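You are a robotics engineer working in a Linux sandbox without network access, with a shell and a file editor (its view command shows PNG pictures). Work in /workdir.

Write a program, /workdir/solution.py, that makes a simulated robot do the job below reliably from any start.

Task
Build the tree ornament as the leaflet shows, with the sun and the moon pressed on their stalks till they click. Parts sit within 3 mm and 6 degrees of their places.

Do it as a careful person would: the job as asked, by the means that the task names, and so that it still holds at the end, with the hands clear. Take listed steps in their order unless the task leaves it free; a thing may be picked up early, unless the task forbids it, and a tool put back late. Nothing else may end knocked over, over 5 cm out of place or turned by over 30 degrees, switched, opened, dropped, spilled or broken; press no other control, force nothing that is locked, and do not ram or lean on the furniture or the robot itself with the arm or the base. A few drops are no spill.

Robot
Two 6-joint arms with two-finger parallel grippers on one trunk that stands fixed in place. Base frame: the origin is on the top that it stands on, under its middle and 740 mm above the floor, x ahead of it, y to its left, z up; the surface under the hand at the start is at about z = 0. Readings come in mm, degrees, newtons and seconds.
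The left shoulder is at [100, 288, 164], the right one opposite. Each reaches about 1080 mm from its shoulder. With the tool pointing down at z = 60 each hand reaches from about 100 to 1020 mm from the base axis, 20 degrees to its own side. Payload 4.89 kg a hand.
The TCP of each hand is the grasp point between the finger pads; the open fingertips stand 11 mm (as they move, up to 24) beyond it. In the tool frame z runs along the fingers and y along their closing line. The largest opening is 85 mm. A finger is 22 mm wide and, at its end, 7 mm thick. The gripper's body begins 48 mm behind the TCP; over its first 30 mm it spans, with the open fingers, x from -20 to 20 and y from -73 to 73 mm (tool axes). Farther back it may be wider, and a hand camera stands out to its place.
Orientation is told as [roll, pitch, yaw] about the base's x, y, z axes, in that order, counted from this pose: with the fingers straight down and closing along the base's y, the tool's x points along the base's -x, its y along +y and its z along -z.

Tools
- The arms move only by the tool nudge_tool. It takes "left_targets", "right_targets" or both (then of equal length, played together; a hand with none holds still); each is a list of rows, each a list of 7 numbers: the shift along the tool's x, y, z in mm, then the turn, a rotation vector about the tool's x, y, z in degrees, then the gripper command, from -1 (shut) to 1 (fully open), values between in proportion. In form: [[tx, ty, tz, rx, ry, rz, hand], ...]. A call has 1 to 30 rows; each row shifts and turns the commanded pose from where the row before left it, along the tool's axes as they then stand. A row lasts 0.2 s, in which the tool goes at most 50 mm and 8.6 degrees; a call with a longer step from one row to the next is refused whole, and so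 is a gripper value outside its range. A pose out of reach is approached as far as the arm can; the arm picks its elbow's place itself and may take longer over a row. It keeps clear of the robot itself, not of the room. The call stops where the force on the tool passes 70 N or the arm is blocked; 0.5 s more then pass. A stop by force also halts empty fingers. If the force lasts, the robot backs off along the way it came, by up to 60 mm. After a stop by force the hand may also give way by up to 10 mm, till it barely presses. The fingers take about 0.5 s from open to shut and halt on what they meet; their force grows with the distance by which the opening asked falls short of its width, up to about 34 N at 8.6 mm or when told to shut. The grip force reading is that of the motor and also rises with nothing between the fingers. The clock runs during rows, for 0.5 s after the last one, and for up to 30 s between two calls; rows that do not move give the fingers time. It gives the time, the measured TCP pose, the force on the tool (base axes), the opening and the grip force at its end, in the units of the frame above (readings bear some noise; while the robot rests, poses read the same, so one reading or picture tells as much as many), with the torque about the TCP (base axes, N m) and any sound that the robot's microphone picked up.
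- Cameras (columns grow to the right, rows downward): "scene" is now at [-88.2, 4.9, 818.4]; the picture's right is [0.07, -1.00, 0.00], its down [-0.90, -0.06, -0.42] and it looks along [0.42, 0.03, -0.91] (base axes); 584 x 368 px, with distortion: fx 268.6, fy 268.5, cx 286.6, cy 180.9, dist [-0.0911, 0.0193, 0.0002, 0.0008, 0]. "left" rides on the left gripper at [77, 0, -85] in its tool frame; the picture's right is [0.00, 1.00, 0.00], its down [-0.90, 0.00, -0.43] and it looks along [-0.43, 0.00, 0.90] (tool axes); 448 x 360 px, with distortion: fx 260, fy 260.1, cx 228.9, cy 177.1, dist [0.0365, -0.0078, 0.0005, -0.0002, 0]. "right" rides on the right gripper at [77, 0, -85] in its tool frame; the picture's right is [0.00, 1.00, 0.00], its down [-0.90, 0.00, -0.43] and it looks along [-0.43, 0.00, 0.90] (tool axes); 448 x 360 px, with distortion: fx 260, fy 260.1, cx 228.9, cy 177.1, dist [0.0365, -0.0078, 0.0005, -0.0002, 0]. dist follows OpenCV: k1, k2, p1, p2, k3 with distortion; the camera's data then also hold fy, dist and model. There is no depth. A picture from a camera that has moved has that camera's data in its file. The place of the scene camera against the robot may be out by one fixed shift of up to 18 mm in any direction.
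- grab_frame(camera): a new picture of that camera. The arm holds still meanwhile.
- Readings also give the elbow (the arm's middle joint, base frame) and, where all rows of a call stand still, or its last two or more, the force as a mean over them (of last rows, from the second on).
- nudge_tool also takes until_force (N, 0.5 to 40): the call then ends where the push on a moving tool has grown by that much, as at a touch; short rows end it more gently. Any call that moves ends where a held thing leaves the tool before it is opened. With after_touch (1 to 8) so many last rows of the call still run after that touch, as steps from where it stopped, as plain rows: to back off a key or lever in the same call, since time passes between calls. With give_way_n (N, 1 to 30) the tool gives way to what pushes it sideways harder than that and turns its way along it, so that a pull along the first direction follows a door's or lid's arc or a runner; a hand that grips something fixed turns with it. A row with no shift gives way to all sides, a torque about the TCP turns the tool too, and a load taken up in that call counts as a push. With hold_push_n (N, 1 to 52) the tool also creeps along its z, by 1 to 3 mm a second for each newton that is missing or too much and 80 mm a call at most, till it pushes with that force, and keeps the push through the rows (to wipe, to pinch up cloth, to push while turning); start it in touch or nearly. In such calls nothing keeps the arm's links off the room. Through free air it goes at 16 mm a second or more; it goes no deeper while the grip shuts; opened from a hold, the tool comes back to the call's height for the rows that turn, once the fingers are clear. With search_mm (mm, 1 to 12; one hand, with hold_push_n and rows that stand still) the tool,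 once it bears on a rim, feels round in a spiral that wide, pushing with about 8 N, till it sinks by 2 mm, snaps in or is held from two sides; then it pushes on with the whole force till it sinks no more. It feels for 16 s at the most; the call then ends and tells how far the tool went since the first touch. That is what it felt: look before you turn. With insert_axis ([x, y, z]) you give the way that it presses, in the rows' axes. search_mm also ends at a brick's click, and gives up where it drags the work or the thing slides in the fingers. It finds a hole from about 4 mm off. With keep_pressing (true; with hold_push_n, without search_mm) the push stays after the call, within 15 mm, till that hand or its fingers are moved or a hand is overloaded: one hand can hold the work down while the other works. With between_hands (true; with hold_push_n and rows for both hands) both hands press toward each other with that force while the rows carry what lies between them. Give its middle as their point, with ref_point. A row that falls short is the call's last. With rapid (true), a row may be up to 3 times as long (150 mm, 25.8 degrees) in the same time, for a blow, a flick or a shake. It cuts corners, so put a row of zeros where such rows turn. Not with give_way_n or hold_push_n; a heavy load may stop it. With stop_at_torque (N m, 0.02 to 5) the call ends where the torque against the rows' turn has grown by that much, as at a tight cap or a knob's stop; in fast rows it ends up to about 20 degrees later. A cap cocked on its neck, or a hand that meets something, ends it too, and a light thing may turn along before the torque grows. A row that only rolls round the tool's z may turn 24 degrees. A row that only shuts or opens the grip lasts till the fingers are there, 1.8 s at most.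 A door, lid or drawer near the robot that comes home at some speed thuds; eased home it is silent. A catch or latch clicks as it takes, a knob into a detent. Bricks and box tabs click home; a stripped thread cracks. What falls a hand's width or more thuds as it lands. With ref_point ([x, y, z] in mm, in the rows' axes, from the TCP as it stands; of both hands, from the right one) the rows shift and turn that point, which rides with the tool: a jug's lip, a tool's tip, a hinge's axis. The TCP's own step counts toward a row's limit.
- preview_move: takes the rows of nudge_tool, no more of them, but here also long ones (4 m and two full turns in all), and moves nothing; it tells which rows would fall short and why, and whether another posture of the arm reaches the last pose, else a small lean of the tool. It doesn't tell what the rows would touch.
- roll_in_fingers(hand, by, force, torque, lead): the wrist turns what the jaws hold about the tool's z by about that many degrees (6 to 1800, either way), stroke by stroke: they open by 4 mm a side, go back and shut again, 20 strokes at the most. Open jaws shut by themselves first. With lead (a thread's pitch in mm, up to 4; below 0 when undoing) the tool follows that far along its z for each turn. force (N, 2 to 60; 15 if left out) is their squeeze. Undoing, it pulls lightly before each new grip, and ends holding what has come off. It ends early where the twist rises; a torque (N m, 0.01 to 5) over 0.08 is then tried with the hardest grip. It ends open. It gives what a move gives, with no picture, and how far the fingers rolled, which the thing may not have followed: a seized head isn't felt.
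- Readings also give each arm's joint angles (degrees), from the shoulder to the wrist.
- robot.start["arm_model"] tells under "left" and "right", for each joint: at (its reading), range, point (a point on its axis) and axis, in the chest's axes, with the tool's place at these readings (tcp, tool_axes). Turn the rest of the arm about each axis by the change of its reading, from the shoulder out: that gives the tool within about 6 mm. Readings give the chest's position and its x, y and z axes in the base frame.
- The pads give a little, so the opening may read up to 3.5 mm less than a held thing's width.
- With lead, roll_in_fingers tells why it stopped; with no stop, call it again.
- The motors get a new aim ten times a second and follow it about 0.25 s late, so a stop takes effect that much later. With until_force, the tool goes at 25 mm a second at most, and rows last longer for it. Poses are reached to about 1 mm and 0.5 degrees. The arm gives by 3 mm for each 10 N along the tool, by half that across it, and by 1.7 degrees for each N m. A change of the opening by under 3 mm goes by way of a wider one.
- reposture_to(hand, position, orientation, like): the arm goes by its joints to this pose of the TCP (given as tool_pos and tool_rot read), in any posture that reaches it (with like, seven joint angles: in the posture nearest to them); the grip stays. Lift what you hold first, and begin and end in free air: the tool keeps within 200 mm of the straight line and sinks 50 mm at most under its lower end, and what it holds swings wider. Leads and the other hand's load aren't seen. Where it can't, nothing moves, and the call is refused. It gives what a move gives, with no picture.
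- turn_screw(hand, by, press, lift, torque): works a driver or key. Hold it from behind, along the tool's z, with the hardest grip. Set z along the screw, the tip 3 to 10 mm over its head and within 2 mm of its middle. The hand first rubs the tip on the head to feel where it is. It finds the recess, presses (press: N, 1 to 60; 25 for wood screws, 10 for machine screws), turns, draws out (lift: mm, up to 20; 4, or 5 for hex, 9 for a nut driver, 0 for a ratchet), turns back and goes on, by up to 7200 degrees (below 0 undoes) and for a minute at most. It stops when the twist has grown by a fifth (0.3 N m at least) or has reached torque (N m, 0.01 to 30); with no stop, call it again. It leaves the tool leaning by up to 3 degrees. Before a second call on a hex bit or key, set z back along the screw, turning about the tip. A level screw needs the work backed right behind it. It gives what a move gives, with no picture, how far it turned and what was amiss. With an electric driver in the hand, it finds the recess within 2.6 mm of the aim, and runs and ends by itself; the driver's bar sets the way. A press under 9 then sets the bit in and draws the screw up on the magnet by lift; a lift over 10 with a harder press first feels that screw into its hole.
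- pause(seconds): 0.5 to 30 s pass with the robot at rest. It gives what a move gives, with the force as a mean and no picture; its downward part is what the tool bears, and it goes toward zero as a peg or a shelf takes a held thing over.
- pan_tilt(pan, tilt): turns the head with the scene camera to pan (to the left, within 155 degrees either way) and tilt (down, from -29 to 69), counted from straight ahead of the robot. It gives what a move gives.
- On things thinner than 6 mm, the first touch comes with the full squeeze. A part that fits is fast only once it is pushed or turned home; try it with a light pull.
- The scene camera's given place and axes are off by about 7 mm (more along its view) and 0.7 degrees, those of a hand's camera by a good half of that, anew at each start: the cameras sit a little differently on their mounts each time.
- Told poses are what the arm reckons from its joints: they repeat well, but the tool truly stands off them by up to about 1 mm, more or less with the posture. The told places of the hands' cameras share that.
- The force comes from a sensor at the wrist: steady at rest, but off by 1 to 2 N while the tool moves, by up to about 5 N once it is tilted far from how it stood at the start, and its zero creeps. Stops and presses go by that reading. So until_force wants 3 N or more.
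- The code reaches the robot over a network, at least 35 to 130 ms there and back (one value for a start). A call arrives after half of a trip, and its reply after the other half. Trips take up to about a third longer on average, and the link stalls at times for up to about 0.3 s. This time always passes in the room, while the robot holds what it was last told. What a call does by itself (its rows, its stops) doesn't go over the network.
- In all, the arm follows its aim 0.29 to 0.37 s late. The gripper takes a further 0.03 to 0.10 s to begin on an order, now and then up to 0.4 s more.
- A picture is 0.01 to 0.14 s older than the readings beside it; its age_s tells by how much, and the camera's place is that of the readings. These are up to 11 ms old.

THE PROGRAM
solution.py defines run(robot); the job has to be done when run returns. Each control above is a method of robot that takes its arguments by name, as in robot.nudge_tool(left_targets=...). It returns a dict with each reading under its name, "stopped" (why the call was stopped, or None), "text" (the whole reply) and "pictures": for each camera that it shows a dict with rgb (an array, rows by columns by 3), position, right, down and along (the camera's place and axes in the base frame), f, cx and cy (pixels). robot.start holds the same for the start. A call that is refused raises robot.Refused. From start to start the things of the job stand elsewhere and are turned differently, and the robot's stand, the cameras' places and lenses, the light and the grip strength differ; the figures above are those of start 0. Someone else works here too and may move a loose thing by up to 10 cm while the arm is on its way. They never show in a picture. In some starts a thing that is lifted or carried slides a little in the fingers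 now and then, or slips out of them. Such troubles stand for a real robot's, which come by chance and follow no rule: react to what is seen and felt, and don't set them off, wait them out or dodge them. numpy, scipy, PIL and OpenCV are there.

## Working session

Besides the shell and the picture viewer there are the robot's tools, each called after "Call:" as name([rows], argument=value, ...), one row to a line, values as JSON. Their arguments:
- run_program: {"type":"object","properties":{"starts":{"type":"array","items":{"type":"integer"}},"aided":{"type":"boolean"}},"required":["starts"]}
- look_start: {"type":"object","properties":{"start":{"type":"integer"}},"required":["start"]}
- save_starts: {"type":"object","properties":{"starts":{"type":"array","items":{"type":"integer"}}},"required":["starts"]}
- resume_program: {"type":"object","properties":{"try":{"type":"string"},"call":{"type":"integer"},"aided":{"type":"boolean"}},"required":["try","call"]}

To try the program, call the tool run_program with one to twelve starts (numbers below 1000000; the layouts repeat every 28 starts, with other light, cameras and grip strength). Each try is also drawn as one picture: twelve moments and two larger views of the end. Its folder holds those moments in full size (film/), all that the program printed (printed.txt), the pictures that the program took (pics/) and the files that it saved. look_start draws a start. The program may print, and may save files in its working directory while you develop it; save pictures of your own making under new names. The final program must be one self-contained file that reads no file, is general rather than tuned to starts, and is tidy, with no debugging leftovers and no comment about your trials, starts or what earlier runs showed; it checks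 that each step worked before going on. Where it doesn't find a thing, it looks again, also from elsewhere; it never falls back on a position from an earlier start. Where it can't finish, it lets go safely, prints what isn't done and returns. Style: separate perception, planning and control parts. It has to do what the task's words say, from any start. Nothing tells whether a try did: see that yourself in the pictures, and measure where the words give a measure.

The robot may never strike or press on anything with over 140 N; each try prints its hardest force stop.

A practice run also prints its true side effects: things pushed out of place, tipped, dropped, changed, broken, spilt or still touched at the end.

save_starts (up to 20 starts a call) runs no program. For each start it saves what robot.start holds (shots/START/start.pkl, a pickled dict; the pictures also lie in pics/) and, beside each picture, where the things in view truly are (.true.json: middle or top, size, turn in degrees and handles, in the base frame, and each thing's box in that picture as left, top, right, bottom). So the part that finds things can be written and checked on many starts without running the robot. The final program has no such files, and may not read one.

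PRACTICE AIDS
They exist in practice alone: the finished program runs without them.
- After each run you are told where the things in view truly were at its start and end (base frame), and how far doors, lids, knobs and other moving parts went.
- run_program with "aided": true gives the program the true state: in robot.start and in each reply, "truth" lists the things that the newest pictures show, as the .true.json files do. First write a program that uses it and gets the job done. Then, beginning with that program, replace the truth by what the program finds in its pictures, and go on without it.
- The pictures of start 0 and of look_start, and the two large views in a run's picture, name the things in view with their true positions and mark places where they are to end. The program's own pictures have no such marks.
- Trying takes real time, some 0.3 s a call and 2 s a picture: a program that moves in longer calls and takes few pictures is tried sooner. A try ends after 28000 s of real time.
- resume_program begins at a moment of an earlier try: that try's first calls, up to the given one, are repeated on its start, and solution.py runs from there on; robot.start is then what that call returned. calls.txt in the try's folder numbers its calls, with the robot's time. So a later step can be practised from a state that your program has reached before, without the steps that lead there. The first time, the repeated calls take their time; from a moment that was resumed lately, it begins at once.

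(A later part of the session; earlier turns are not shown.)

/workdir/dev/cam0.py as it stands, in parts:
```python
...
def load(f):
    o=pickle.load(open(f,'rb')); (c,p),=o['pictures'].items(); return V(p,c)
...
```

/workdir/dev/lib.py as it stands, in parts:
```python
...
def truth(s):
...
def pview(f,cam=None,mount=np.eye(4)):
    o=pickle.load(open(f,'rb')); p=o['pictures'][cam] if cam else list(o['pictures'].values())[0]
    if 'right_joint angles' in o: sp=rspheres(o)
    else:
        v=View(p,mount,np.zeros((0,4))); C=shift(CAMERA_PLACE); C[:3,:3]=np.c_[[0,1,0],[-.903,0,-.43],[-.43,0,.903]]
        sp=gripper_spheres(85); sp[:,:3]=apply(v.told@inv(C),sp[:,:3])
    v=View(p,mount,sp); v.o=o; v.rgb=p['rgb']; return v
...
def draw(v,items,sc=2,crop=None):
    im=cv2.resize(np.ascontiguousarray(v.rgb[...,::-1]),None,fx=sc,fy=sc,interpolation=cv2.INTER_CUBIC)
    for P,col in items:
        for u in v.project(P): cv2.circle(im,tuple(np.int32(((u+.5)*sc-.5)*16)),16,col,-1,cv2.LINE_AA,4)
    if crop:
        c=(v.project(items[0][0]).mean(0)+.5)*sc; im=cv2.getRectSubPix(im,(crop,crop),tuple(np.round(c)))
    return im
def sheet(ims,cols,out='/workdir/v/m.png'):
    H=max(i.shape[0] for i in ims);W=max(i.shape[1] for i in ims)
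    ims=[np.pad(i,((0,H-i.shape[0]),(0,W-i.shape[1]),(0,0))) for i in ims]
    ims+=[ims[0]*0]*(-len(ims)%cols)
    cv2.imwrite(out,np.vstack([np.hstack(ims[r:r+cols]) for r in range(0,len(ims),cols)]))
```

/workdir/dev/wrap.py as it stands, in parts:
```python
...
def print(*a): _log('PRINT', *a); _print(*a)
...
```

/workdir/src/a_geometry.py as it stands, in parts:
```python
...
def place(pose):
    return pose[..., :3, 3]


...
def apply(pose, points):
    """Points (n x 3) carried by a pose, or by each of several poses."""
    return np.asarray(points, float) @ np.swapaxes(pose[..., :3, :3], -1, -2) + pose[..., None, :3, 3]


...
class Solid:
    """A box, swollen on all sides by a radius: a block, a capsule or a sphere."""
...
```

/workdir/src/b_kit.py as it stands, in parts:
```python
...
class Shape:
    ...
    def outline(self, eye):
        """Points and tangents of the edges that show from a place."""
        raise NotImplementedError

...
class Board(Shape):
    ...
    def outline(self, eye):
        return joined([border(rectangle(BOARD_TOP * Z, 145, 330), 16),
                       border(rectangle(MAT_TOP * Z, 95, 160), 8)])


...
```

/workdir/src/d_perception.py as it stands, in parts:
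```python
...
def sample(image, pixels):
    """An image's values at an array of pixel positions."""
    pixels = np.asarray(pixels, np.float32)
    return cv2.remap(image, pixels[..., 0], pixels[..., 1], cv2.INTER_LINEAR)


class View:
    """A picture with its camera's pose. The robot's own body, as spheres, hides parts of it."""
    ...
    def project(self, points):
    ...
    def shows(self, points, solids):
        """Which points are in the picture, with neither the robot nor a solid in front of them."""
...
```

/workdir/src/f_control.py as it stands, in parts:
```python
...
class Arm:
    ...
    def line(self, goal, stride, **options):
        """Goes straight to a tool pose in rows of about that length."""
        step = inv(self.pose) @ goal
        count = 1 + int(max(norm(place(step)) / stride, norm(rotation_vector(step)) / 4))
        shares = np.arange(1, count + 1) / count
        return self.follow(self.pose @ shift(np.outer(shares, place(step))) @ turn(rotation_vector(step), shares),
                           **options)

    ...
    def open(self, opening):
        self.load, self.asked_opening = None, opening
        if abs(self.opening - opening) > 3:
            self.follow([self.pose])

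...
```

```bash
cd /workdir && cat > dev/rec.py <<'E'
exec(open('/workdir/dev/lib.py').read())
from PIL import Image
class Rec:
    def __init__(s,d):
        s.d=d if os.path.isdir(d) else glob.glob(f'/workdir/runs/{d}')[0]; s.R=pickle.load(open(s.d+'/rec.dat','rb'))
        s.pics=sorted([f for f in glob.glob(s.d+'/pics/*.png') if not os.path.basename(f).startswith('000_')],key=lambda f:int(os.path.basename(f).split('_')[0]))
        s.fits=[r for r in s.R if r[0]=='fit']; s.spots=[r for r in s.R if r[0]=='spot']
    def view(s,n):
        r=[r for r in s.R if r[0]=='view' and r[1]==n][0]; f=s.pics[n-1]; p=json.load(open(f[:-4]+'.json')); p['rgb']=np.array(Image.open(f).convert('RGB'))
        v=View(p,r[2],r[3].astype(float)); v.rgb=p['rgb']; v.n=n; v.f=f; return v
def solids_of(a): return [Solid(r[:16].reshape(4,4).astype(float),r[16:19].astype(float),float(r[19])) for r in a]
def shape_of(n): return globals()[n] if n.isupper() else globals()[n]()
E
cat runs/010_start23/pics/005_scene.json; cat > dev/t20.py <<'E'
exec(open('/workdir/dev/rec.py').read())
r=Rec('010_start23'); v=r.view(37); f=[f for f in r.fits if f[2]==[37]][0]
sh=shape_of(f[3]); pose=f[4]
pts,_=sh.outline(apply(inv(pose),[v.eye])[0]); P=apply(pose,pts)
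print(v.shows(P,[]).sum(), v.shows(P,solids_of(f[6])).sum(), v.eye, place(pose))
r2=Rec('010_start20')
sheet([draw(v,[(P,(0,0,255))],2), draw(r2.view(11),[],2)],2)
E
python dev/t20.py
```

```text
{"position": [-89.9, -0.0, 817.0], "right": [-0.001, -1.0, 0.0], "down": [-0.9137, 0.0009, -0.4065], "along": [0.4065, -0.0004, -0.9137], "f": 298.0, "cx": 286.6, "cy": 180.9, "fy": 297.9, "dist": [-0.0911, 0.0193, 0.0002, 0.0008, 0], "model": "radial", "age_s": 0.106}0 0 [455.28 179.42 489.7 ] [329.6  -38.61 378.76]
```

View /workdir/v/m.png

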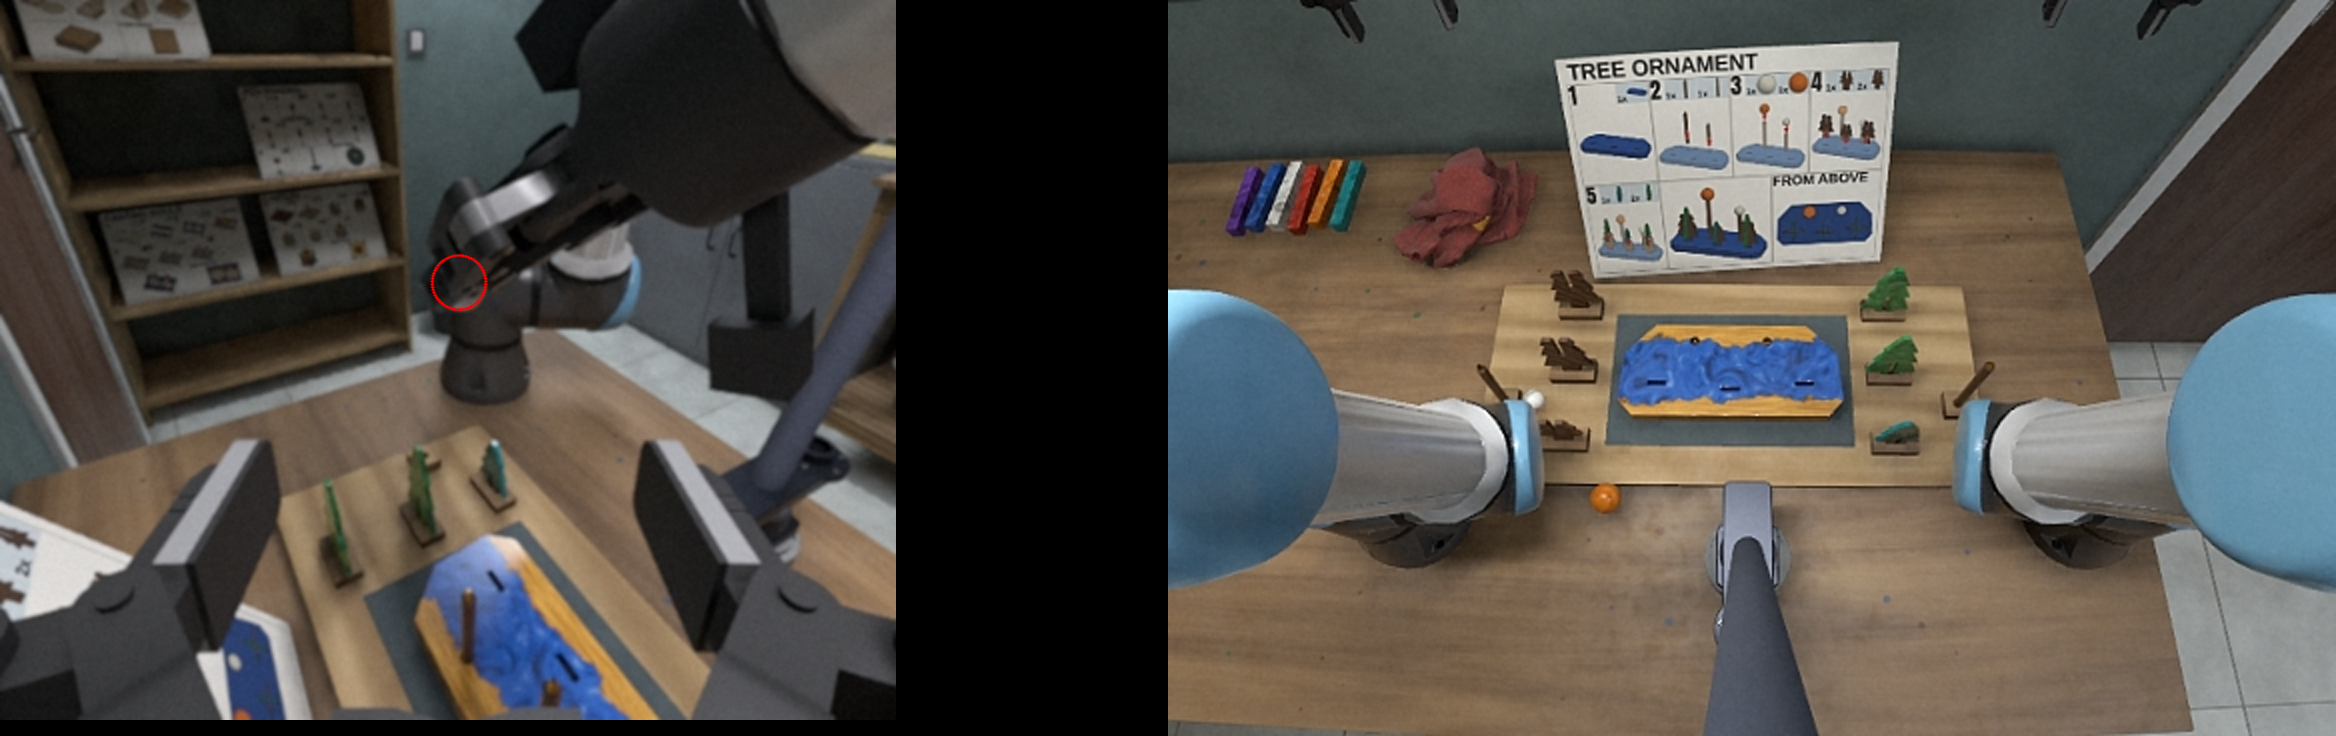

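```bash
cd /workdir && grep -n -B14 -A3 "PRINT Trying" runs/010_start2/log.txt | cut -c1-260
```

```text
130-122 206s r look_round.look.travel [329.8 -53.7 450.2] F [ 0.3 -2.7 -0.7] op 85.3 0.1  
131-123 207s r inspect_grip.look_round.look [330.2 -53.3 450.1] F [ 0.8 -2.2 -0.3] op 85.3 0.1  
132-124 207s FIT SUN [29] agree 0.70 moved [-0.5  0.1  0.5] [-0. -0. -0.]
133-124 207s SEEN sun [329.7  41.1 379.6] tilt 88.4 ERR [-0.3  1.1 -0.4] ttilt 81
134-124 207s SOCKET 82
135-125 211s r inspect_grip.park.travel [ 452.  -340.1  402.2] F [-0.5 -0.4 -1.2] op 85.3 0.1  
136-126 214s l deliver.insert.travel [384.7  17.9 221.3] F [0.7 1.  0.1] op 36.8 27.5 sun [377.9  17.9 213.9] tilt 0.3 ERR [-4.1  2.9 -0.1] ttilt 3 
137-127 215s l deliver.insert.line [384.6  18.  220.1] F [ 0.7  0.9 -0.5] op 36.8 28.3 sun [377.8  17.9 212.7] tilt 0.3 ERR [-4.2  2.9 -0.3] ttilt 3 
138-128 215s FIT Base [30] agree 0.94 moved [-0.4  0.7  0.9] [0.  0.  0.1]
139-128 215s SEEN ornament base [337.3 -29.   28.5] tilt 0.1 ERR [0.3 1.  0.5] ttilt 0
140-129 217s l deliver.insert.line [384.1  18.9 204.8] F [ 0.4  1.  -0.4] op 36.8 27.6 sun [377.3  18.9 197.4] tilt 0.3 ERR [-4.7  1.9  0.4] ttilt 3 
141-130 219s l deliver.insert.line [384.6  18.8 194.4] F [0.8 0.4 1.4] op 36.8 27.6 sun [377.8  18.8 187. ] tilt 0.3 ERR [-4.2  2.8 -0. ] ttilt 3 stopped in row 7 TOUCH
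142-131 236s l deliver.insert.feel_for_hole [386.5  18.1 193.6] F [0.8 0.5 8.2] op 36.8 27.5 sun [379.7  18.2 186.2] tilt 0.1 ERR [-4.3  2.2  0.2] ttilt 3 the left tool went since the first touch: [2.6, -0.4, -0.3]
143-132 237s l deliver.insert.line [383.5  19.3 217.6] F [ 1.5  0.3 -1.4] op 36.8 28.6 sun [376.8  19.2 210.1] tilt 0.4 ERR [-4.2  2.2  0.1] ttilt 3 
144:132 237s PRINT Trying again: the sun did not go into its seat.
145-133 241s l deliver.inspect_grip.travel [333.4  48.  388. ] F [ 1.  -1.1  0.7] op 36.8 28.3 sun [330.6  41.3 381. ] tilt 82.3 ERR [-0.4  1.3 -5. ] ttilt 85 
146-134 244s r look_round.look.travel [330.3 -53.2 450.4] F [ 1.2 -2.2  0.3] op 85.3 0.1  
147-135 245s r inspect_grip.look_round.look [330.3 -53.2 450.4] F [ 0.8 -2.5  0.3] op 85.3 0.0  
--
273-253 453s SEEN left resin half [ 340.6 -239.9   71.1] tilt 0.1 ERR [ 0.6  0.1 -0.9] ttilt 0
274-254 456s r mount.pick.travel [ 341. -240.  189.] F [ 0.8 -0.1 -1.3] op 14.1 0.1  
275-255 458s r mount.pick.line [ 341.1 -239.9  143.8] F [-0.5 -0.2  0.4] op 14.1 0.0  
276-256 460s r mount.pick.line [ 341.3 -240.   131.4] F [-0.2 -0.3 -0.1] op 14.1 0.1  
277-257 461s r mount.pick.shut_on [ 341.2 -240.   131.4] F [-0.1 -0.1  0.1] op 6.1 27.8  
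278-258 463s r pick.rise.line [ 340.6 -240.1  174.8] F [-0.4  0.  -1.4] op 6.1 28.0 left resin half [ 340.5 -239.7  114.5] tilt 0.4 ERR [ 0.5  0.3 13.5] ttilt 0 
279-259 467s r deliver.insert.travel [314.8  66.  273.2] F [ 0.2 -0.3 -1.3] op 6.1 28.0 left resin half [315.   65.9 212.9] tilt 0.2 ERR [ 0.  -0.1 12.9] ttilt 0 
280-260 468s r deliver.insert.line [318.3  65.  275.5] F [-0.2 -0.6 -0.7] op 6.1 27.6 left resin half [318.5  65.  215.2] tilt 0.2 ERR [-0.5  0.  13.2] ttilt 0 
281-261 468s FIT Base [57] agree 0.98 moved [ 0.2  0.  -0.4] [ 0. -0. -0.]
282-261 468s SEEN ornament base [337.5 -29.4  27.3] tilt 0.1 ERR [ 0.5  0.6 -0.7] ttilt 0
283-262 470s r deliver.insert.line [317.   66.1 257.7] F [ 0.4  0.  -1.5] op 6.1 28.6 left resin half [317.1  66.5 197.4] tilt 0.4 ERR [ 0.1  0.5 13.4] ttilt 1 
284-263 475s r deliver.insert.line [317.1  65.7 171.5] F [ 0.2 -0.1  0.2] op 6.1 28.2 left resin half [317.2  66.1 111.2] tilt 0.4 ERR [ 0.2  0.1 13.2] ttilt 0 stopped in row 24 TOUCH
285-264 493s r deliver.insert.feel_for_hole [319.5  66.2 170.2] F [-1.6  0.4  6.9] op 6.1 28.3 left resin half [319.   66.5 109.9] tilt 0.6 ERR [ 1.   0.5 11.9] ttilt 1 the right tool went since the first touch: [2.8, 0.2, -1.0]
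286-265 496s r deliver.insert.line [315.9  65.7 271.4] F [ 0.  -0.2 -1.3] op 6.1 27.7 left resin half [316.5  65.5 211.1] tilt 0.6 ERR [ 0.5  0.5 12.1] ttilt 1 
287:265 496s PRINT Trying again: the left resin half did not go into its seat.
288-266 498s r deliver.inspect_grip.travel [330.9 -39.5 440.1] F [-0.4 -0.3 -1. ] op 6.1 27.9 left resin half [330.7 -39.6 379.8] tilt 0.2 ERR [ 0.7  0.4 12.8] ttilt 1 
289-267 502s l look_round.look.travel [330.4  46.5 433.4] F [ 1.8 -1.   1.5] op 85.3 0.1  
290-268 502s l inspect_grip.look_round.look [330.6  46.7 433.2] F [ 1.8 -1.6  1.4] op 85.3 0.0  
```

```bash
cd /workdir && cat > dev/t21.py <<'E'
exec(open('/workdir/dev/lib.py').read())
import collections
kit=('holder','stalk','tree half','ball','ornament','mat')
D=collections.defaultdict(list)
for s in range(28):
    T=truth(s); B=T.pop('B')
    for n,t in T.items():
        if not any(k in n for k in kit) or 'leaf' in n: D[n].append((s,tuple(np.int32(np.array(t.get('centre',t.get('top')))-B)),tuple(t['size'])))
    print(s,B[:2],[ (n[:5],tuple(int(x) for x in np.array(t['centre'])-B)) for n,t in T.items() if 'ball' in n])
for n,v in D.items(): print(n,len(v),[(s,tuple(map(int,c)),z) for s,c,z in v[:2]])
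E
python dev/t21.py | cut -c1-200
```

```text
Traceback (most recent call last):
  File "/workdir/dev/t21.py", line 8, in <module>
    if not any(k in n for k in kit) or 'leaf' in n: D[n].append((s,tuple(np.int32(np.array(t.get('centre',t.get('top')))-B)),tuple(t['size'])))
                                                                                                                                   ~^^^^^^^^
KeyError: 'size'
```

```bash
cd /workdir && sed -i "s/tuple(t\['size'\])/tuple(t.get('size',()))/" dev/t21.py && python dev/t21.py | cut -c1-200; python - <<'E'
import json
print(json.load(open('/workdir/shots/20/pics/000_scene.true.json')))
E
```

```text
0 [235.  20.] [('orang', (108, 49, 31)), ('white', (-228, 109, 13))]
1 [285.  20.] [('orang', (129, 125, 31)), ('white', (38, 187, 27))]
2 [335. -30.] [('orang', (-234, 200, 18)), ('white', (113, -32, 27))]
3 [235.  20.] [('orang', (-130, -54, 31)), ('white', (-56, -245, 27))]
4 [235.  20.] [('orang', (-201, 116, 17)), ('white', (61, -289, 27))]
5 [235.  20.] [('orang', (-143, -187, 31)), ('white', (-128, 237, 27))]
6 [285. -30.] [('orang', (-202, 107, 17)), ('white', (119, 117, 27))]
7 [285. -80.] [('orang', (73, 302, 31)), ('white', (55, -376, 13))]
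8 [285. -30.] [('white', (53, -182, 27)), ('orang', (-93, 349, 17))]
9 [235.  20.] [('orang', (-136, 124, 31)), ('white', (141, -279, 27))]
10 [335. -80.] [('orang', (131, -21, 31)), ('white', (210, -239, 13))]
11 [335. -30.] [('orang', (-173, 219, 17)), ('white', (-139, -240, 27))]
12 [285. -30.] [('white', (107, -10, 27)), ('orang', (-96, 329, 31))]
13 [285. -30.] [('orang', (54, 255, 31)), ('white', (-45, 221, 27))]
14 [235.  20.] [('orang', (-176, 153, 17)), ('white', (-141, -200, 27))]
15 [235.  20.] [('orang', (-131, -245, 31)), ('white', (21, -364, 13))]
16 [235. -30.] [('orang', (-134, 18, 31)), ('white', (-144, 194, 27))]
17 [235.  20.] [('orang', (-169, -168, 17)), ('white', (104, -36, 28))]
18 [285.  20.] [('orang', (117, 39, 31)), ('white', (-184, 169, 13))]
19 [235.  20.] [('orang', (-137, -248, 31)), ('white', (-85, -347, 13))]
20 [235.  20.] [('orang', (-163, 155, 18)), ('white', (-38, 257, 27))]
21 [235. -30.] [('orang', (-213, -207, 17)), ('white', (-168, 218, 13))]
22 [235. -30.] [('orang', (124, 100, 31)), ('white', (-113, 276, 27))]
23 [285.  20.] [('orang', (-229, 208, 17)), ('white', (-83, -368, 13))]
24 [335. -30.] [('orang', (-183, -193, 17)), ('white', (-89, -320, 27))]
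25 [235. -30.] [('orang', (-189, 138, 17)), ('white', (1, -346, 13))]
26 [235.  20.] [('orang', (-142, -161, 31)), ('white', (-173, 177, 13))]
27 [285. -30.] [('orang', (-86, 281, 31)), ('white', (-174, 251, 13))]
ornament leaflet 28 [(0, (263, 31, 133), (420.0, 193.0, 265.0)), (1, (281, 27, 133), (420.0, 193.0, 265.0))]
red t-shirt 27 [(0, (282, 407, 31), ()), (1, (283, 407, 31), ())]
{'time_s': 0.0, 'things': [{'name': 'tall wooden tree half', 'centre': [335.0, 230.0, 66.0], 'size': [66.0, 6.0, 104.0], 'yaw': -90.0, 'tilt': 0, 'foot_top_z': [14.0, 118.0], 'box': [179, 123, 207, 142]}, {'name': 'green resin tree half', 'centre': [335.0, -190.0, 72.0], 'size': [66.0, 6.0, 115.0], 'yaw': -90.0, 'tilt': 0, 'foot_top_z': [14.0, 129.0], 'box': [337, 113, 361, 136]}, {'name': 'short wooden tree half', 'centre': [145.0, 230.0, 53.0], 'size': [56.0, 6.0, 78.0], 'yaw': -90.0, 'tilt': 0, 'foot_top_z': [14.0, 92.0], 'box': [178, 199, 201, 210]}, {'name': 'teal resin tree half', 'centre': [145.0, -190.0, 54.0], 'size': [56.0, 6.0, 80.0], 'yaw': -90.0, 'tilt': 0, 'foot_top_z': [14.0, 94.0], 'box': [347, 190, 369, 202]}, {'name': 'tall wooden tree half', 'centre': [240.0, 230.0, 66.0], 'size': [66.0, 6.0, 104.0], 'yaw': -90.0, 'tilt': 0, 'foot_top_z': [14.0, 118.0], 'box': [177, 158, 205, 175]}, {'name': 'green resin tree half', 'centre': [240.0, -190.0, 72.0], 'size': [66.0, 6.0, 115.0], 'yaw': -90.0, 'tilt': 0, 'foot_top_z': [14.0, 129.0], 'box': [341, 147, 367, 167]}, {'name': 'long walnut stalk', 'centre': [195.0, -275.0, 86.0], 'size': [12.0, 12.0, 144.0], 'yaw': -90.0, 'tilt': 0, 'foot_top_z': [14.0, 158.0], 'box': [385, 158, 405, 182]}, {'name': 'short walnut stalk', 'centre': [195.0, 315.0, 66.0], 'size': [12.0, 12.0, 104.0], 'yaw': -90.0, 'tilt': 0, 'foot_top_z': [14.0, 118.0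]}, {'name': 'orange sun ball', 'centre': [72.0, 175.0, 18.0], 'size': [38.0, 38.0, 35.0], 'yaw': 90.0, 'tilt': 6, 'foot_top_z': [-1.0, 38.0], 'box': [207, 228, 222, 244]}, {'name': 'white moon ball', 'centre': [197.0, 277.0, 27.0], 'size': [28.0, 28.0, 26.0], 'yaw': 166.0, 'tilt': 0, 'foot_top_z': [14.0, 40.0], 'box': [171, 184, 181, 195]}, {'name': 'ornament leaflet', 'centre': [509.0, 20.0, 133.0], 'size': [420.0, 193.0, 265.0], 'yaw': -86.0, 'tilt': 0, 'foot_top_z': [0.0, 265.0], 'box': [173, -2, 352, 126]}, {'name': 'blue ornament base', 'centre': [237.0, 20.0, 28.0], 'size': [290.0, 128.0, 24.0], 'yaw': -90.0, 'tilt': 0, 'foot_top_z': [16.0, 40.0], 'box': [217, 145, 331, 197]}, {'name': 'ornament parts board', 'centre': [235.0, 20.0, 15.0], 'size': [660.0, 290.0, 30.0], 'yaw': -90.0, 'tilt': 0, 'foot_top_z': [0.0, 30.0], 'box': [152, 121, 405, 233]}, {'name': 'red t-shirt', 'centre': [518.0, 427.0, 31.0], 'corners': [[418.0, 473.0, 2.0], [588.0, 331.0, 7.0], [618.0, 377.0, 4.0], [467.0, 546.0, 10.0]], 'top_z': 109.0, 'own_corners': [[595.0, 434.0, 1.0], [523.0, 424.0, 1.0], [467.0, 528.0, 1.0], [572.0, 352.0, 1.0]], 'lies_open': 0.2, 'neck': [433.0, 451.0, 5.0], 'box': [97, 62, 171, 126]}]}
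```

```bash
cd /workdir && cat > dev/t22.py <<'E'
exec(open('/workdir/dev/lib.py').read())
ims=[]
for s in (20,2,7,23,16,9):
    T=truth(s); B=T['B']; v=pview(f'/workdir/shots/{s}/start.pkl','scene')
    g=np.moveaxis(np.mgrid[700:-600:-2.5,1100:-800:-2.5,0:1][...,0],0,-1)+B
    im=np.ascontiguousarray(sample(v.rgb,v.project(g))[...,::-1])
    for x in range(-600,700,100): cv2.line(im,(0,int((700-x)/2.5)),(15,int((700-x)/2.5)),(0,255,255)); cv2.putText(im,str(x),(16,int((700-x)/2.5)+4),0,.35,(0,255,255))
    for y in range(-700,1100,200): cv2.putText(im,'|'+str(y),(int((1100-y)/2.5),510),0,.35,(0,255,255))
    ims.append(im)
sheet(ims,3)
for s in range(28):
    T=truth(s); t=T.get('red t-shirt'); l=T['ornament leaflet']
    print(s,np.array(l['centre'])-T['B'],l['yaw'],t and (np.array(t['centre'])-T['B'],t['top_z']))
E
python dev/t22.py
```

```text
0 [263.  31. 133.] -90.0 (array([282., 407.,  31.]), 109.0)
1 [281.  27. 133.] -89.0 (array([283., 407.,  31.]), 109.0)
2 [288.   1. 133.] -89.0 (array([283., 407.,  31.]), 109.0)
3 [295.   7. 133.] -91.0 (array([283., 407.,  31.]), 109.0)
4 [281.   9. 133.] -90.0 (array([283., 407.,  31.]), 109.0)
5 [279.  30. 133.] -85.0 (array([283., 407.,  31.]), 109.0)
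6 [269. -35. 133.] -87.0 (array([283., 407.,  31.]), 109.0)
7 [267.   3. 133.] -89.0 (array([283., 407.,  31.]), 109.0)
8 [274. -34. 133.] -90.0 (array([283., 407.,  31.]), 109.0)
9 [289.  -8. 133.] -89.0 (array([283., 407.,  31.]), 109.0)
10 [269.   0. 133.] -91.0 (array([282., 407.,  31.]), 109.0)
11 [273. -32. 133.] -92.0 (array([283., 407.,  31.]), 109.0)
12 [274. -40. 133.] -92.0 (array([283., 407.,  31.]), 109.0)
13 [286.  29. 133.] -89.0 (array([283., 407.,  31.]), 109.0)
14 [265. -19. 133.] -89.0 None
15 [275.  30. 133.] -88.0 (array([283., 407.,  31.]), 109.0)
16 [286.  24. 133.] -88.0 (array([283., 407.,  31.]), 109.0)
17 [275.   5. 133.] -86.0 (array([283., 407.,  31.]), 109.0)
18 [278.  34. 133.] -85.0 (array([283., 407.,  31.]), 109.0)
19 [273.   7. 133.] -91.0 (array([283., 407.,  31.]), 109.0)
20 [274.   0. 133.] -86.0 (array([283., 407.,  31.]), 109.0)
21 [266.  -8. 133.] -88.0 (array([283., 407.,  31.]), 109.0)
22 [295.  -4. 133.] -91.0 (array([283., 407.,  31.]), 109.0)
23 [269.  30. 133.] -92.0 (array([283., 407.,  31.]), 109.0)
24 [284.  10. 133.] -94.0 (array([282., 407.,  31.]), 109.0)
25 [279.  14. 133.] -89.0 (array([283., 407.,  31.]), 109.0)
26 [267.  -2. 133.] -88.0 (array([283., 407.,  31.]), 109.0)
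27 [283. -29. 133.] -91.0 (array([283., 407.,  31.]), 109.0)
```

View /workdir/v/m.png

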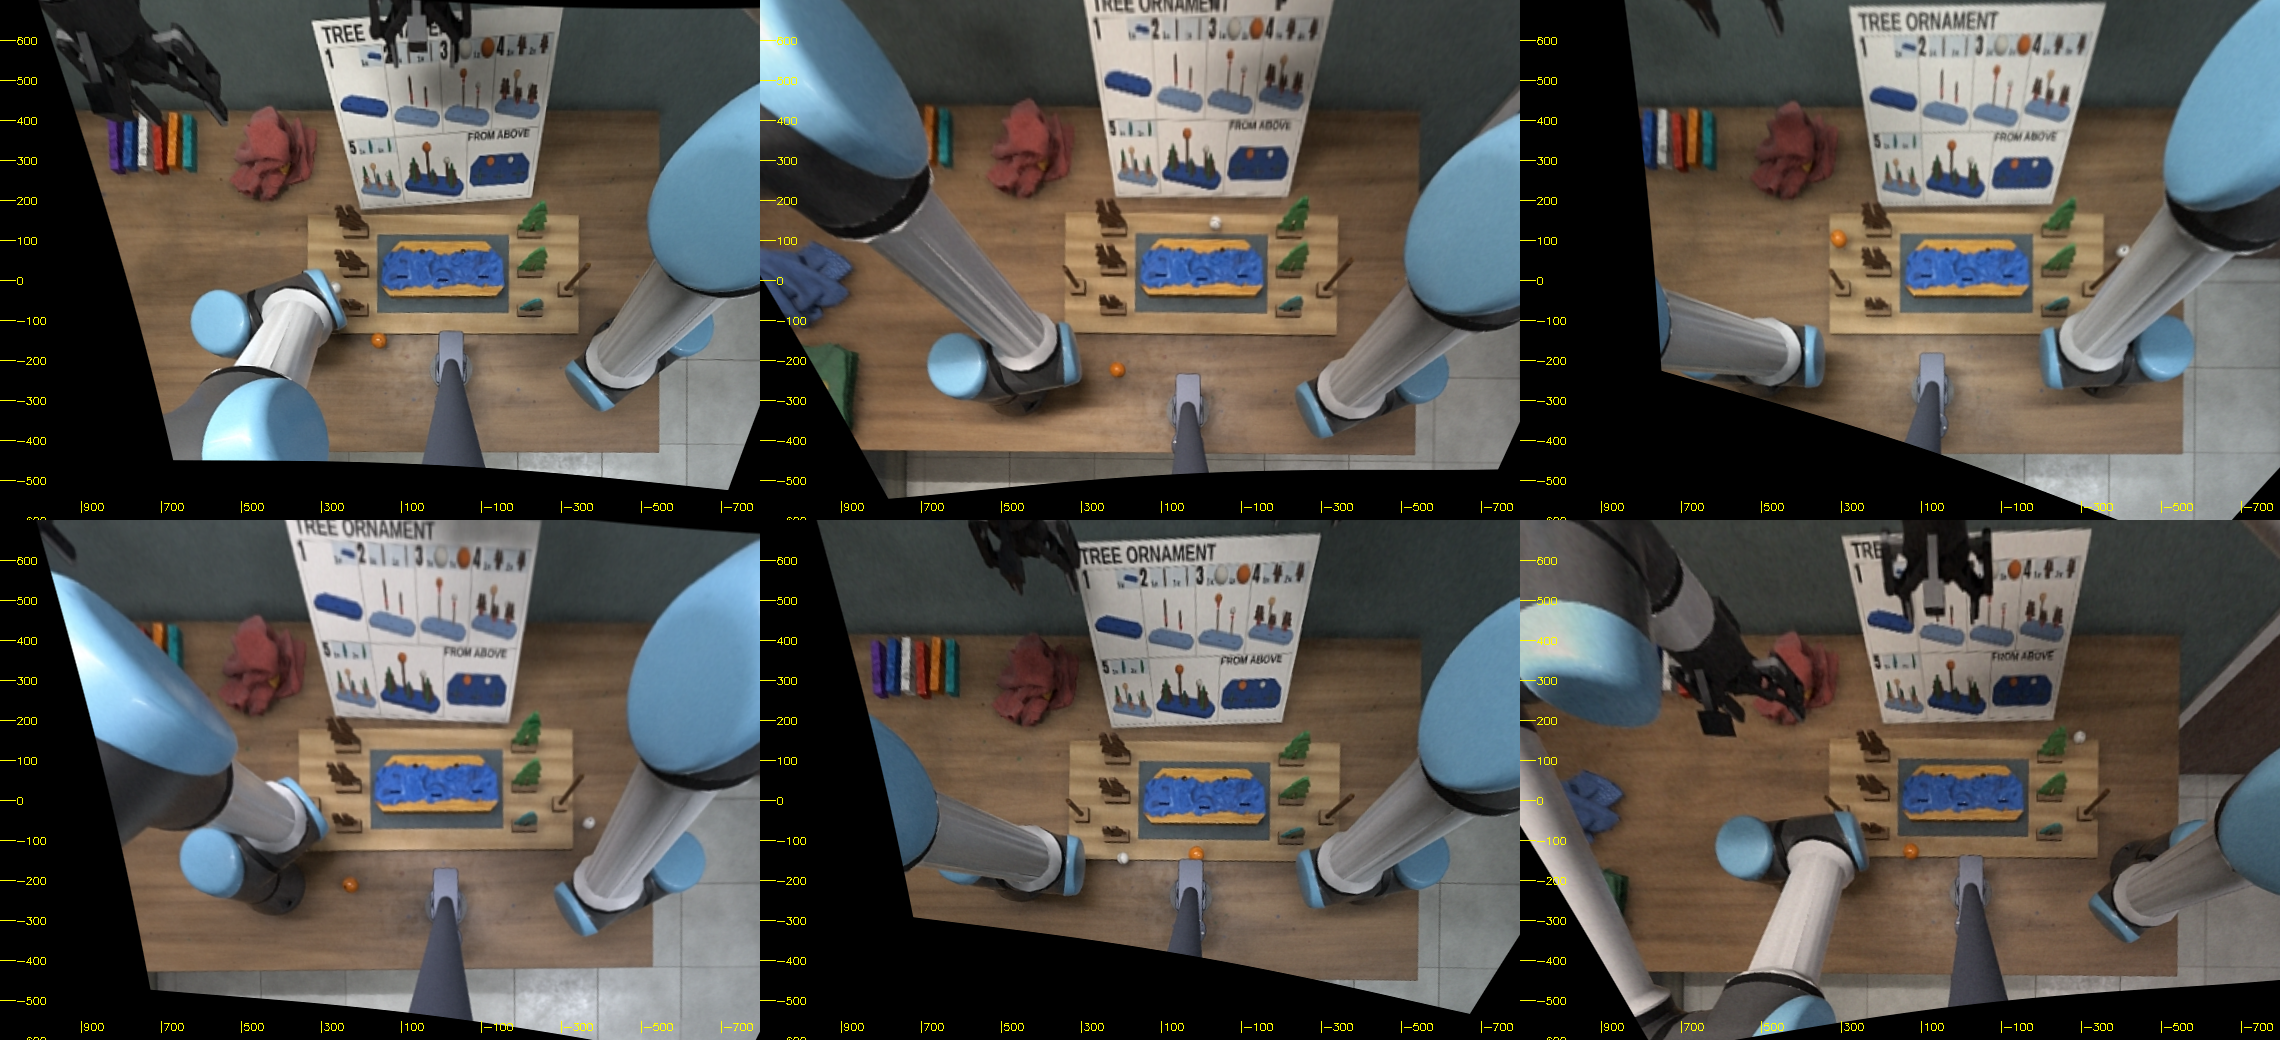

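```bash
cd /workdir && cat dev/mock.py dev/mocks.sh; grep -n "moon\|sun" runs/010_start6/log.txt | cut -c1-230 | head -50
```

```text
# kinematic mock: planning feasibility with perfect perception
exec(open('/workdir/dev/lib.py').read())
import traceback
class Mock:
    class Refused(Exception): pass
    def __init__(s,n,jitter=0):
        s.start=pickle.load(open(f'/workdir/shots/{n}/start.pkl','rb')); T=truth(n); s.w=w=World(); s.t=0; s.pics=0; s.ev=[]; s.rng=rng=np.random.default_rng(n+100*jitter)
        w.board.pose=w.base.pose=shift(T['B']); L=T['ornament leaflet']; w.leaflet.pose=shift((*L['centre'][:2],0))@turn(Z,L['yaw']+90)@shift(-92*X); w.stand_parts_in_holders()
        for p in w.parts:
            if p.pose is None:
                t=T['orange sun ball' if p.name=='sun' else 'white moon ball']; c=np.array(t['centre'],float); tl=t['tilt']
                while jitter:
                    c=np.array(t['centre'])+np.r_[rng.uniform(-80,80,2),0]; tl=rng.choice([0,90,130,170]); c[2]=w.ground(c)+(p.shape.radius if tl else p.shape.flat)
                    if gap_to(w.solids()+MAST,c[None]+6*Z,p.shape.radius)>1 and min(norm((c-k.shoulder)[:2]) for k in KIN.values())>120: break
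                p.pose=shift(c)@turn(Z,rng.uniform(0,360))@turn(Y,tl if tl>20 else 0)
        s.T={h:Arm(s,h).pose for h in HANDS}; s.op={h:85. for h in HANDS}; s.held={}
    def rep(s,stopped=None,text=''):
        o=dict(stopped=stopped,text=text,time=s.t)
        for h in HANDS:
            o[h+'_tool_pos']=place(s.T[h]).copy(); o[h+'_tool_rot']=Rotation.from_matrix((s.T[h]@POINTING_DOWN)[:3,:3]).as_euler('xyz',degrees=True); o[h+'_opening']=s.op[h]; o[h+'_ft_force']=[0,0,0]
        return o
    def pan_tilt(s,**k): return s.rep()
    def pause(s,seconds): s.t+=seconds; return s.rep()
    def nudge_tool(s,**k):
        h='left' if 'left_targets' in k else 'right'; s.t+=.6; rows=k[h+'_targets']; assert 0<len(rows)<=30
        for r in np.array(rows):
            assert norm(r[:3])<=50 and norm(r[3:6])<=8.6 and abs(r[6])<=1,r
            s.t+=max(.2,norm(r[:3])/25 if 'until_force' in k else 0); s.T[h]=s.T[h]@shift(r[:3])@turn(r[3:6]); op=(r[6]+1)*42.5
            if op<1 and h not in s.held and s.op[h]>1:
                s.op[h]=0
                for p in s.w.parts:
                    if gap_to(p.solids(),apply(s.T[h],[20*Z]),0)<4:
                        g=inv(s.T[h])@p.pose; s.held[h]=p,g; s.op[h]=24 if isinstance(p.shape,Half) and abs(g[1,0])<.5 else p.shape.width; s.ev.append(f'{p.name[0]}{p.name.split()[-1][0] if " " not in p.name else p.name.split()[1][0]}:{h[0]}{tilt(s.T[h]):.0f}'); break
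            elif op>=1:
                s.op[h]=op
                if h in s.held:
                    p,g=s.held.pop(h); s.ev[-1]+=f'>{tilt(s.T[h]):.0f}'
                    if isinstance(p.shape,Ball) and p.pose[2,2]>.86: p.pose=shift(place(p.pose))
            if h in s.held:
                p,g=s.held[h]; p.pose=s.T[h]@g; d=place(p.pose-s.w.base.pose@p.seat)
                if p.name in getattr(s,'drop',()) and s.rng.random()<.07:
                    s.drop=(); s.held.pop(h); s.op[h]=0; c0=place(p.pose).copy(); sc=10
                    while True:
                        sc+=1; c=c0+s.rng.normal(size=3)*sc; c[2]=s.w.ground(c); p.pose=shift(c)@turn(Z,s.rng.uniform(0,360))@p.shape.lying; P=apply(p.pose,p.shape.spheres[:,:3])
                        if gap_to(s.w.solids(p)+MAST,P,0)>2.5 and np.ptp(s.w.ground(P))<2: break
                    s.ev.append(f'DROP{(c-place(s.w.board.pose)).round()}'); return s.rep('left')
                if 'until_force' in k and norm(d[:2])<2 and d[2]<0:
                    s.T[h]=raised(s.T[h],-d[2]); p.pose=s.T[h]@g; return s.rep('force','snap' if isinstance(p.shape,Ball) else '')
        return s.rep()
class FV:
    def __init__(s,eye): s.eye=eye; s.mount=np.eye(4)
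def _view(self,c): R.pics+=1; return FV(np.array([-88,0,818.]) if c=='scene' else apply(R.T[c],[CAMERA_PLACE])[0])
Rig.view=_view
def same(shape): return [t for t in (R.w.board,R.w.base,R.w.leaflet,*R.w.parts) if t.shape is shape or type(t.shape) is type(shape) and not isinstance(shape,Piece)]
def fit_outline(views,shape,pose,slack,solids,mount_slack=None):
    t=min(same(shape),key=lambda t:norm(place(t.pose-pose))); d=norm(place(t.pose-pose))
    return (shift(place(t.pose))@attitude(pose) if isinstance(shape,Ball) else t.pose.copy()),float(d<15)
def spot(view,shape,solids,ground=None,yaws=None): return [shift(place(t.pose)) if isinstance(shape,Ball) else t.pose for t in same(shape) if not isinstance(shape,(Half,Stalk)) or t.pose[2,2]<.5]
def find_socket(views,ball,centre,solids):
    d=-z_axis(same(ball)[0].pose); return d if any(unit(v.eye-centre)@d>.45 for v in views) else None
if __name__=='__main__':
    jit=int(sys.argv[1]); drop=sys.argv[2]
    for n in map(int,sys.argv[3:]):
        R=Mock(n,jit); t0=time.time()
        if drop!='-': R.drop=(R.w.parts[int(R.rng.integers(10)) if drop=='r' else int(drop)].name,)
        out=[]; import builtins
        print=lambda *a: out.append(' '.join(map(str,a)))
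        try: run(R)
        except Exception: out.append(traceback.format_exc()[-900:])
        print=builtins.print
        print(n,f'sim {R.t:.0f} cpu {time.time()-t0:.0f} pics {R.pics}',*[e for e in R.ev if not e.endswith(('l0>0','r0>0'))],*dict.fromkeys(o for o in out if 'is built' not in o),flush=True)
#!/bin/bash
# mocks.sh jitter drop starts...
export OMP_NUM_THREADS=1 OPENBLAS_NUM_THREADS=1
j=$1; d=$2; shift; shift; a=("$@"); h=$(( (${#a[@]}+1)/2 ))
python dev/mock.py $j $d ${a[@]:0:$h} > /tmp/a.txt & python dev/mock.py $j $d ${a[@]:$h} > /tmp/b.txt; wait; cat /tmp/a.txt /tmp/b.txt | sed 's/Not done.*//; s/Trying again: //g' | cut -c1-300
93:88 148s SEEN moon [404.8  86.4  27.6] tilt 0.0 ERR [ 0.8 -0.6  0.6] ttilt 0
99:93 158s l pick.rise.line [404.4  86.3  86.5] F [-0.1  0.4 -0.3] op 27.5 22.1 moon [404.4  86.3  70.9] tilt 0.1 ERR [0.4 0.3 0.9] ttilt 1 
100:94 160s l deliver.insert.travel [327.6 -78.3 184.5] F [-0.2  0.5 -0.2] op 27.5 21.9 moon [327.6 -78.2 168.9] tilt 0.4 ERR [-0.4 -0.2  0.9] ttilt 1 
101:95 161s l deliver.insert.line [327.7 -79.2 185.3] F [ 0.   1.1 -0.2] op 27.5 21.5 moon [327.7 -79.1 169.7] tilt 0.4 ERR [ 0.7 -0.1  0.7] ttilt 1 
104:97 163s l deliver.insert.line [328.6 -79.4 169.2] F [-0.1  0.6  0.1] op 27.5 22.0 moon [328.6 -79.4 153.6] tilt 0.1 ERR [ 0.6 -0.4  0.6] ttilt 1 
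105:98 165s l deliver.insert.line [328.1 -78.9 148.9] F [ 0.1 -0.4  1.4] op 27.5 21.7 moon [328.1 -78.8 133.3] tilt 0.3 ERR [ 0.1 -0.8  0.3] ttilt 0 heard: snap stopped in row 10 TOUCH
113:106 176s SEEN moon [327.6 -78.9 133.6] tilt 0.2 ERR [ 0.6 -0.9  0.6] ttilt 0
123:116 197s SEEN sun [83.5 76.3 18.3] tilt 0.0 ERR [ 0.5 -0.7  1.3] ttilt 0
130:122 214s l pick.rise.line [83.5 76.3 71. ] F [ 0.1  0.3 -0.8] op 37.2 22.5 sun [83.5 76.3 60.9] tilt 0.0 ERR [ 0.5  0.3 -0.1] ttilt 0 
131:123 216s l deliver.insert.travel [327.4  19.1 223.1] F [-0.3  0.3 -0.3] op 36.4 21.5 sun [327.4  19.1 213. ] tilt 0.1 ERR [0.4 0.1 1. ] ttilt 0 
132:124 217s l deliver.insert.line [327.3  18.2 222.9] F [-0.1  0.7 -0.7] op 36.4 21.9 sun [327.3  18.2 212.8] tilt 0.3 ERR [0.3 0.2 0.8] ttilt 0 
135:126 219s l deliver.insert.line [326.6  18.2 207.3] F [0.1 0.4 0.1] op 36.4 21.4 sun [326.7  18.2 197.2] tilt 0.5 ERR [-0.3  0.2  1.2] ttilt 1 
136:127 221s l deliver.insert.line [326.6  17.9 188.2] F [0.2 0.5 1.3] op 36.4 21.2 sun [326.6  17.9 178.1] tilt 0.3 ERR [ 0.6 -0.1  0.1] ttilt 0 heard: snap stopped in row 10 TOUCH
144:135 232s SEEN sun [327.3  17.6 178.6] tilt 0.1 ERR [ 0.3 -0.4  0.6] ttilt 0
```

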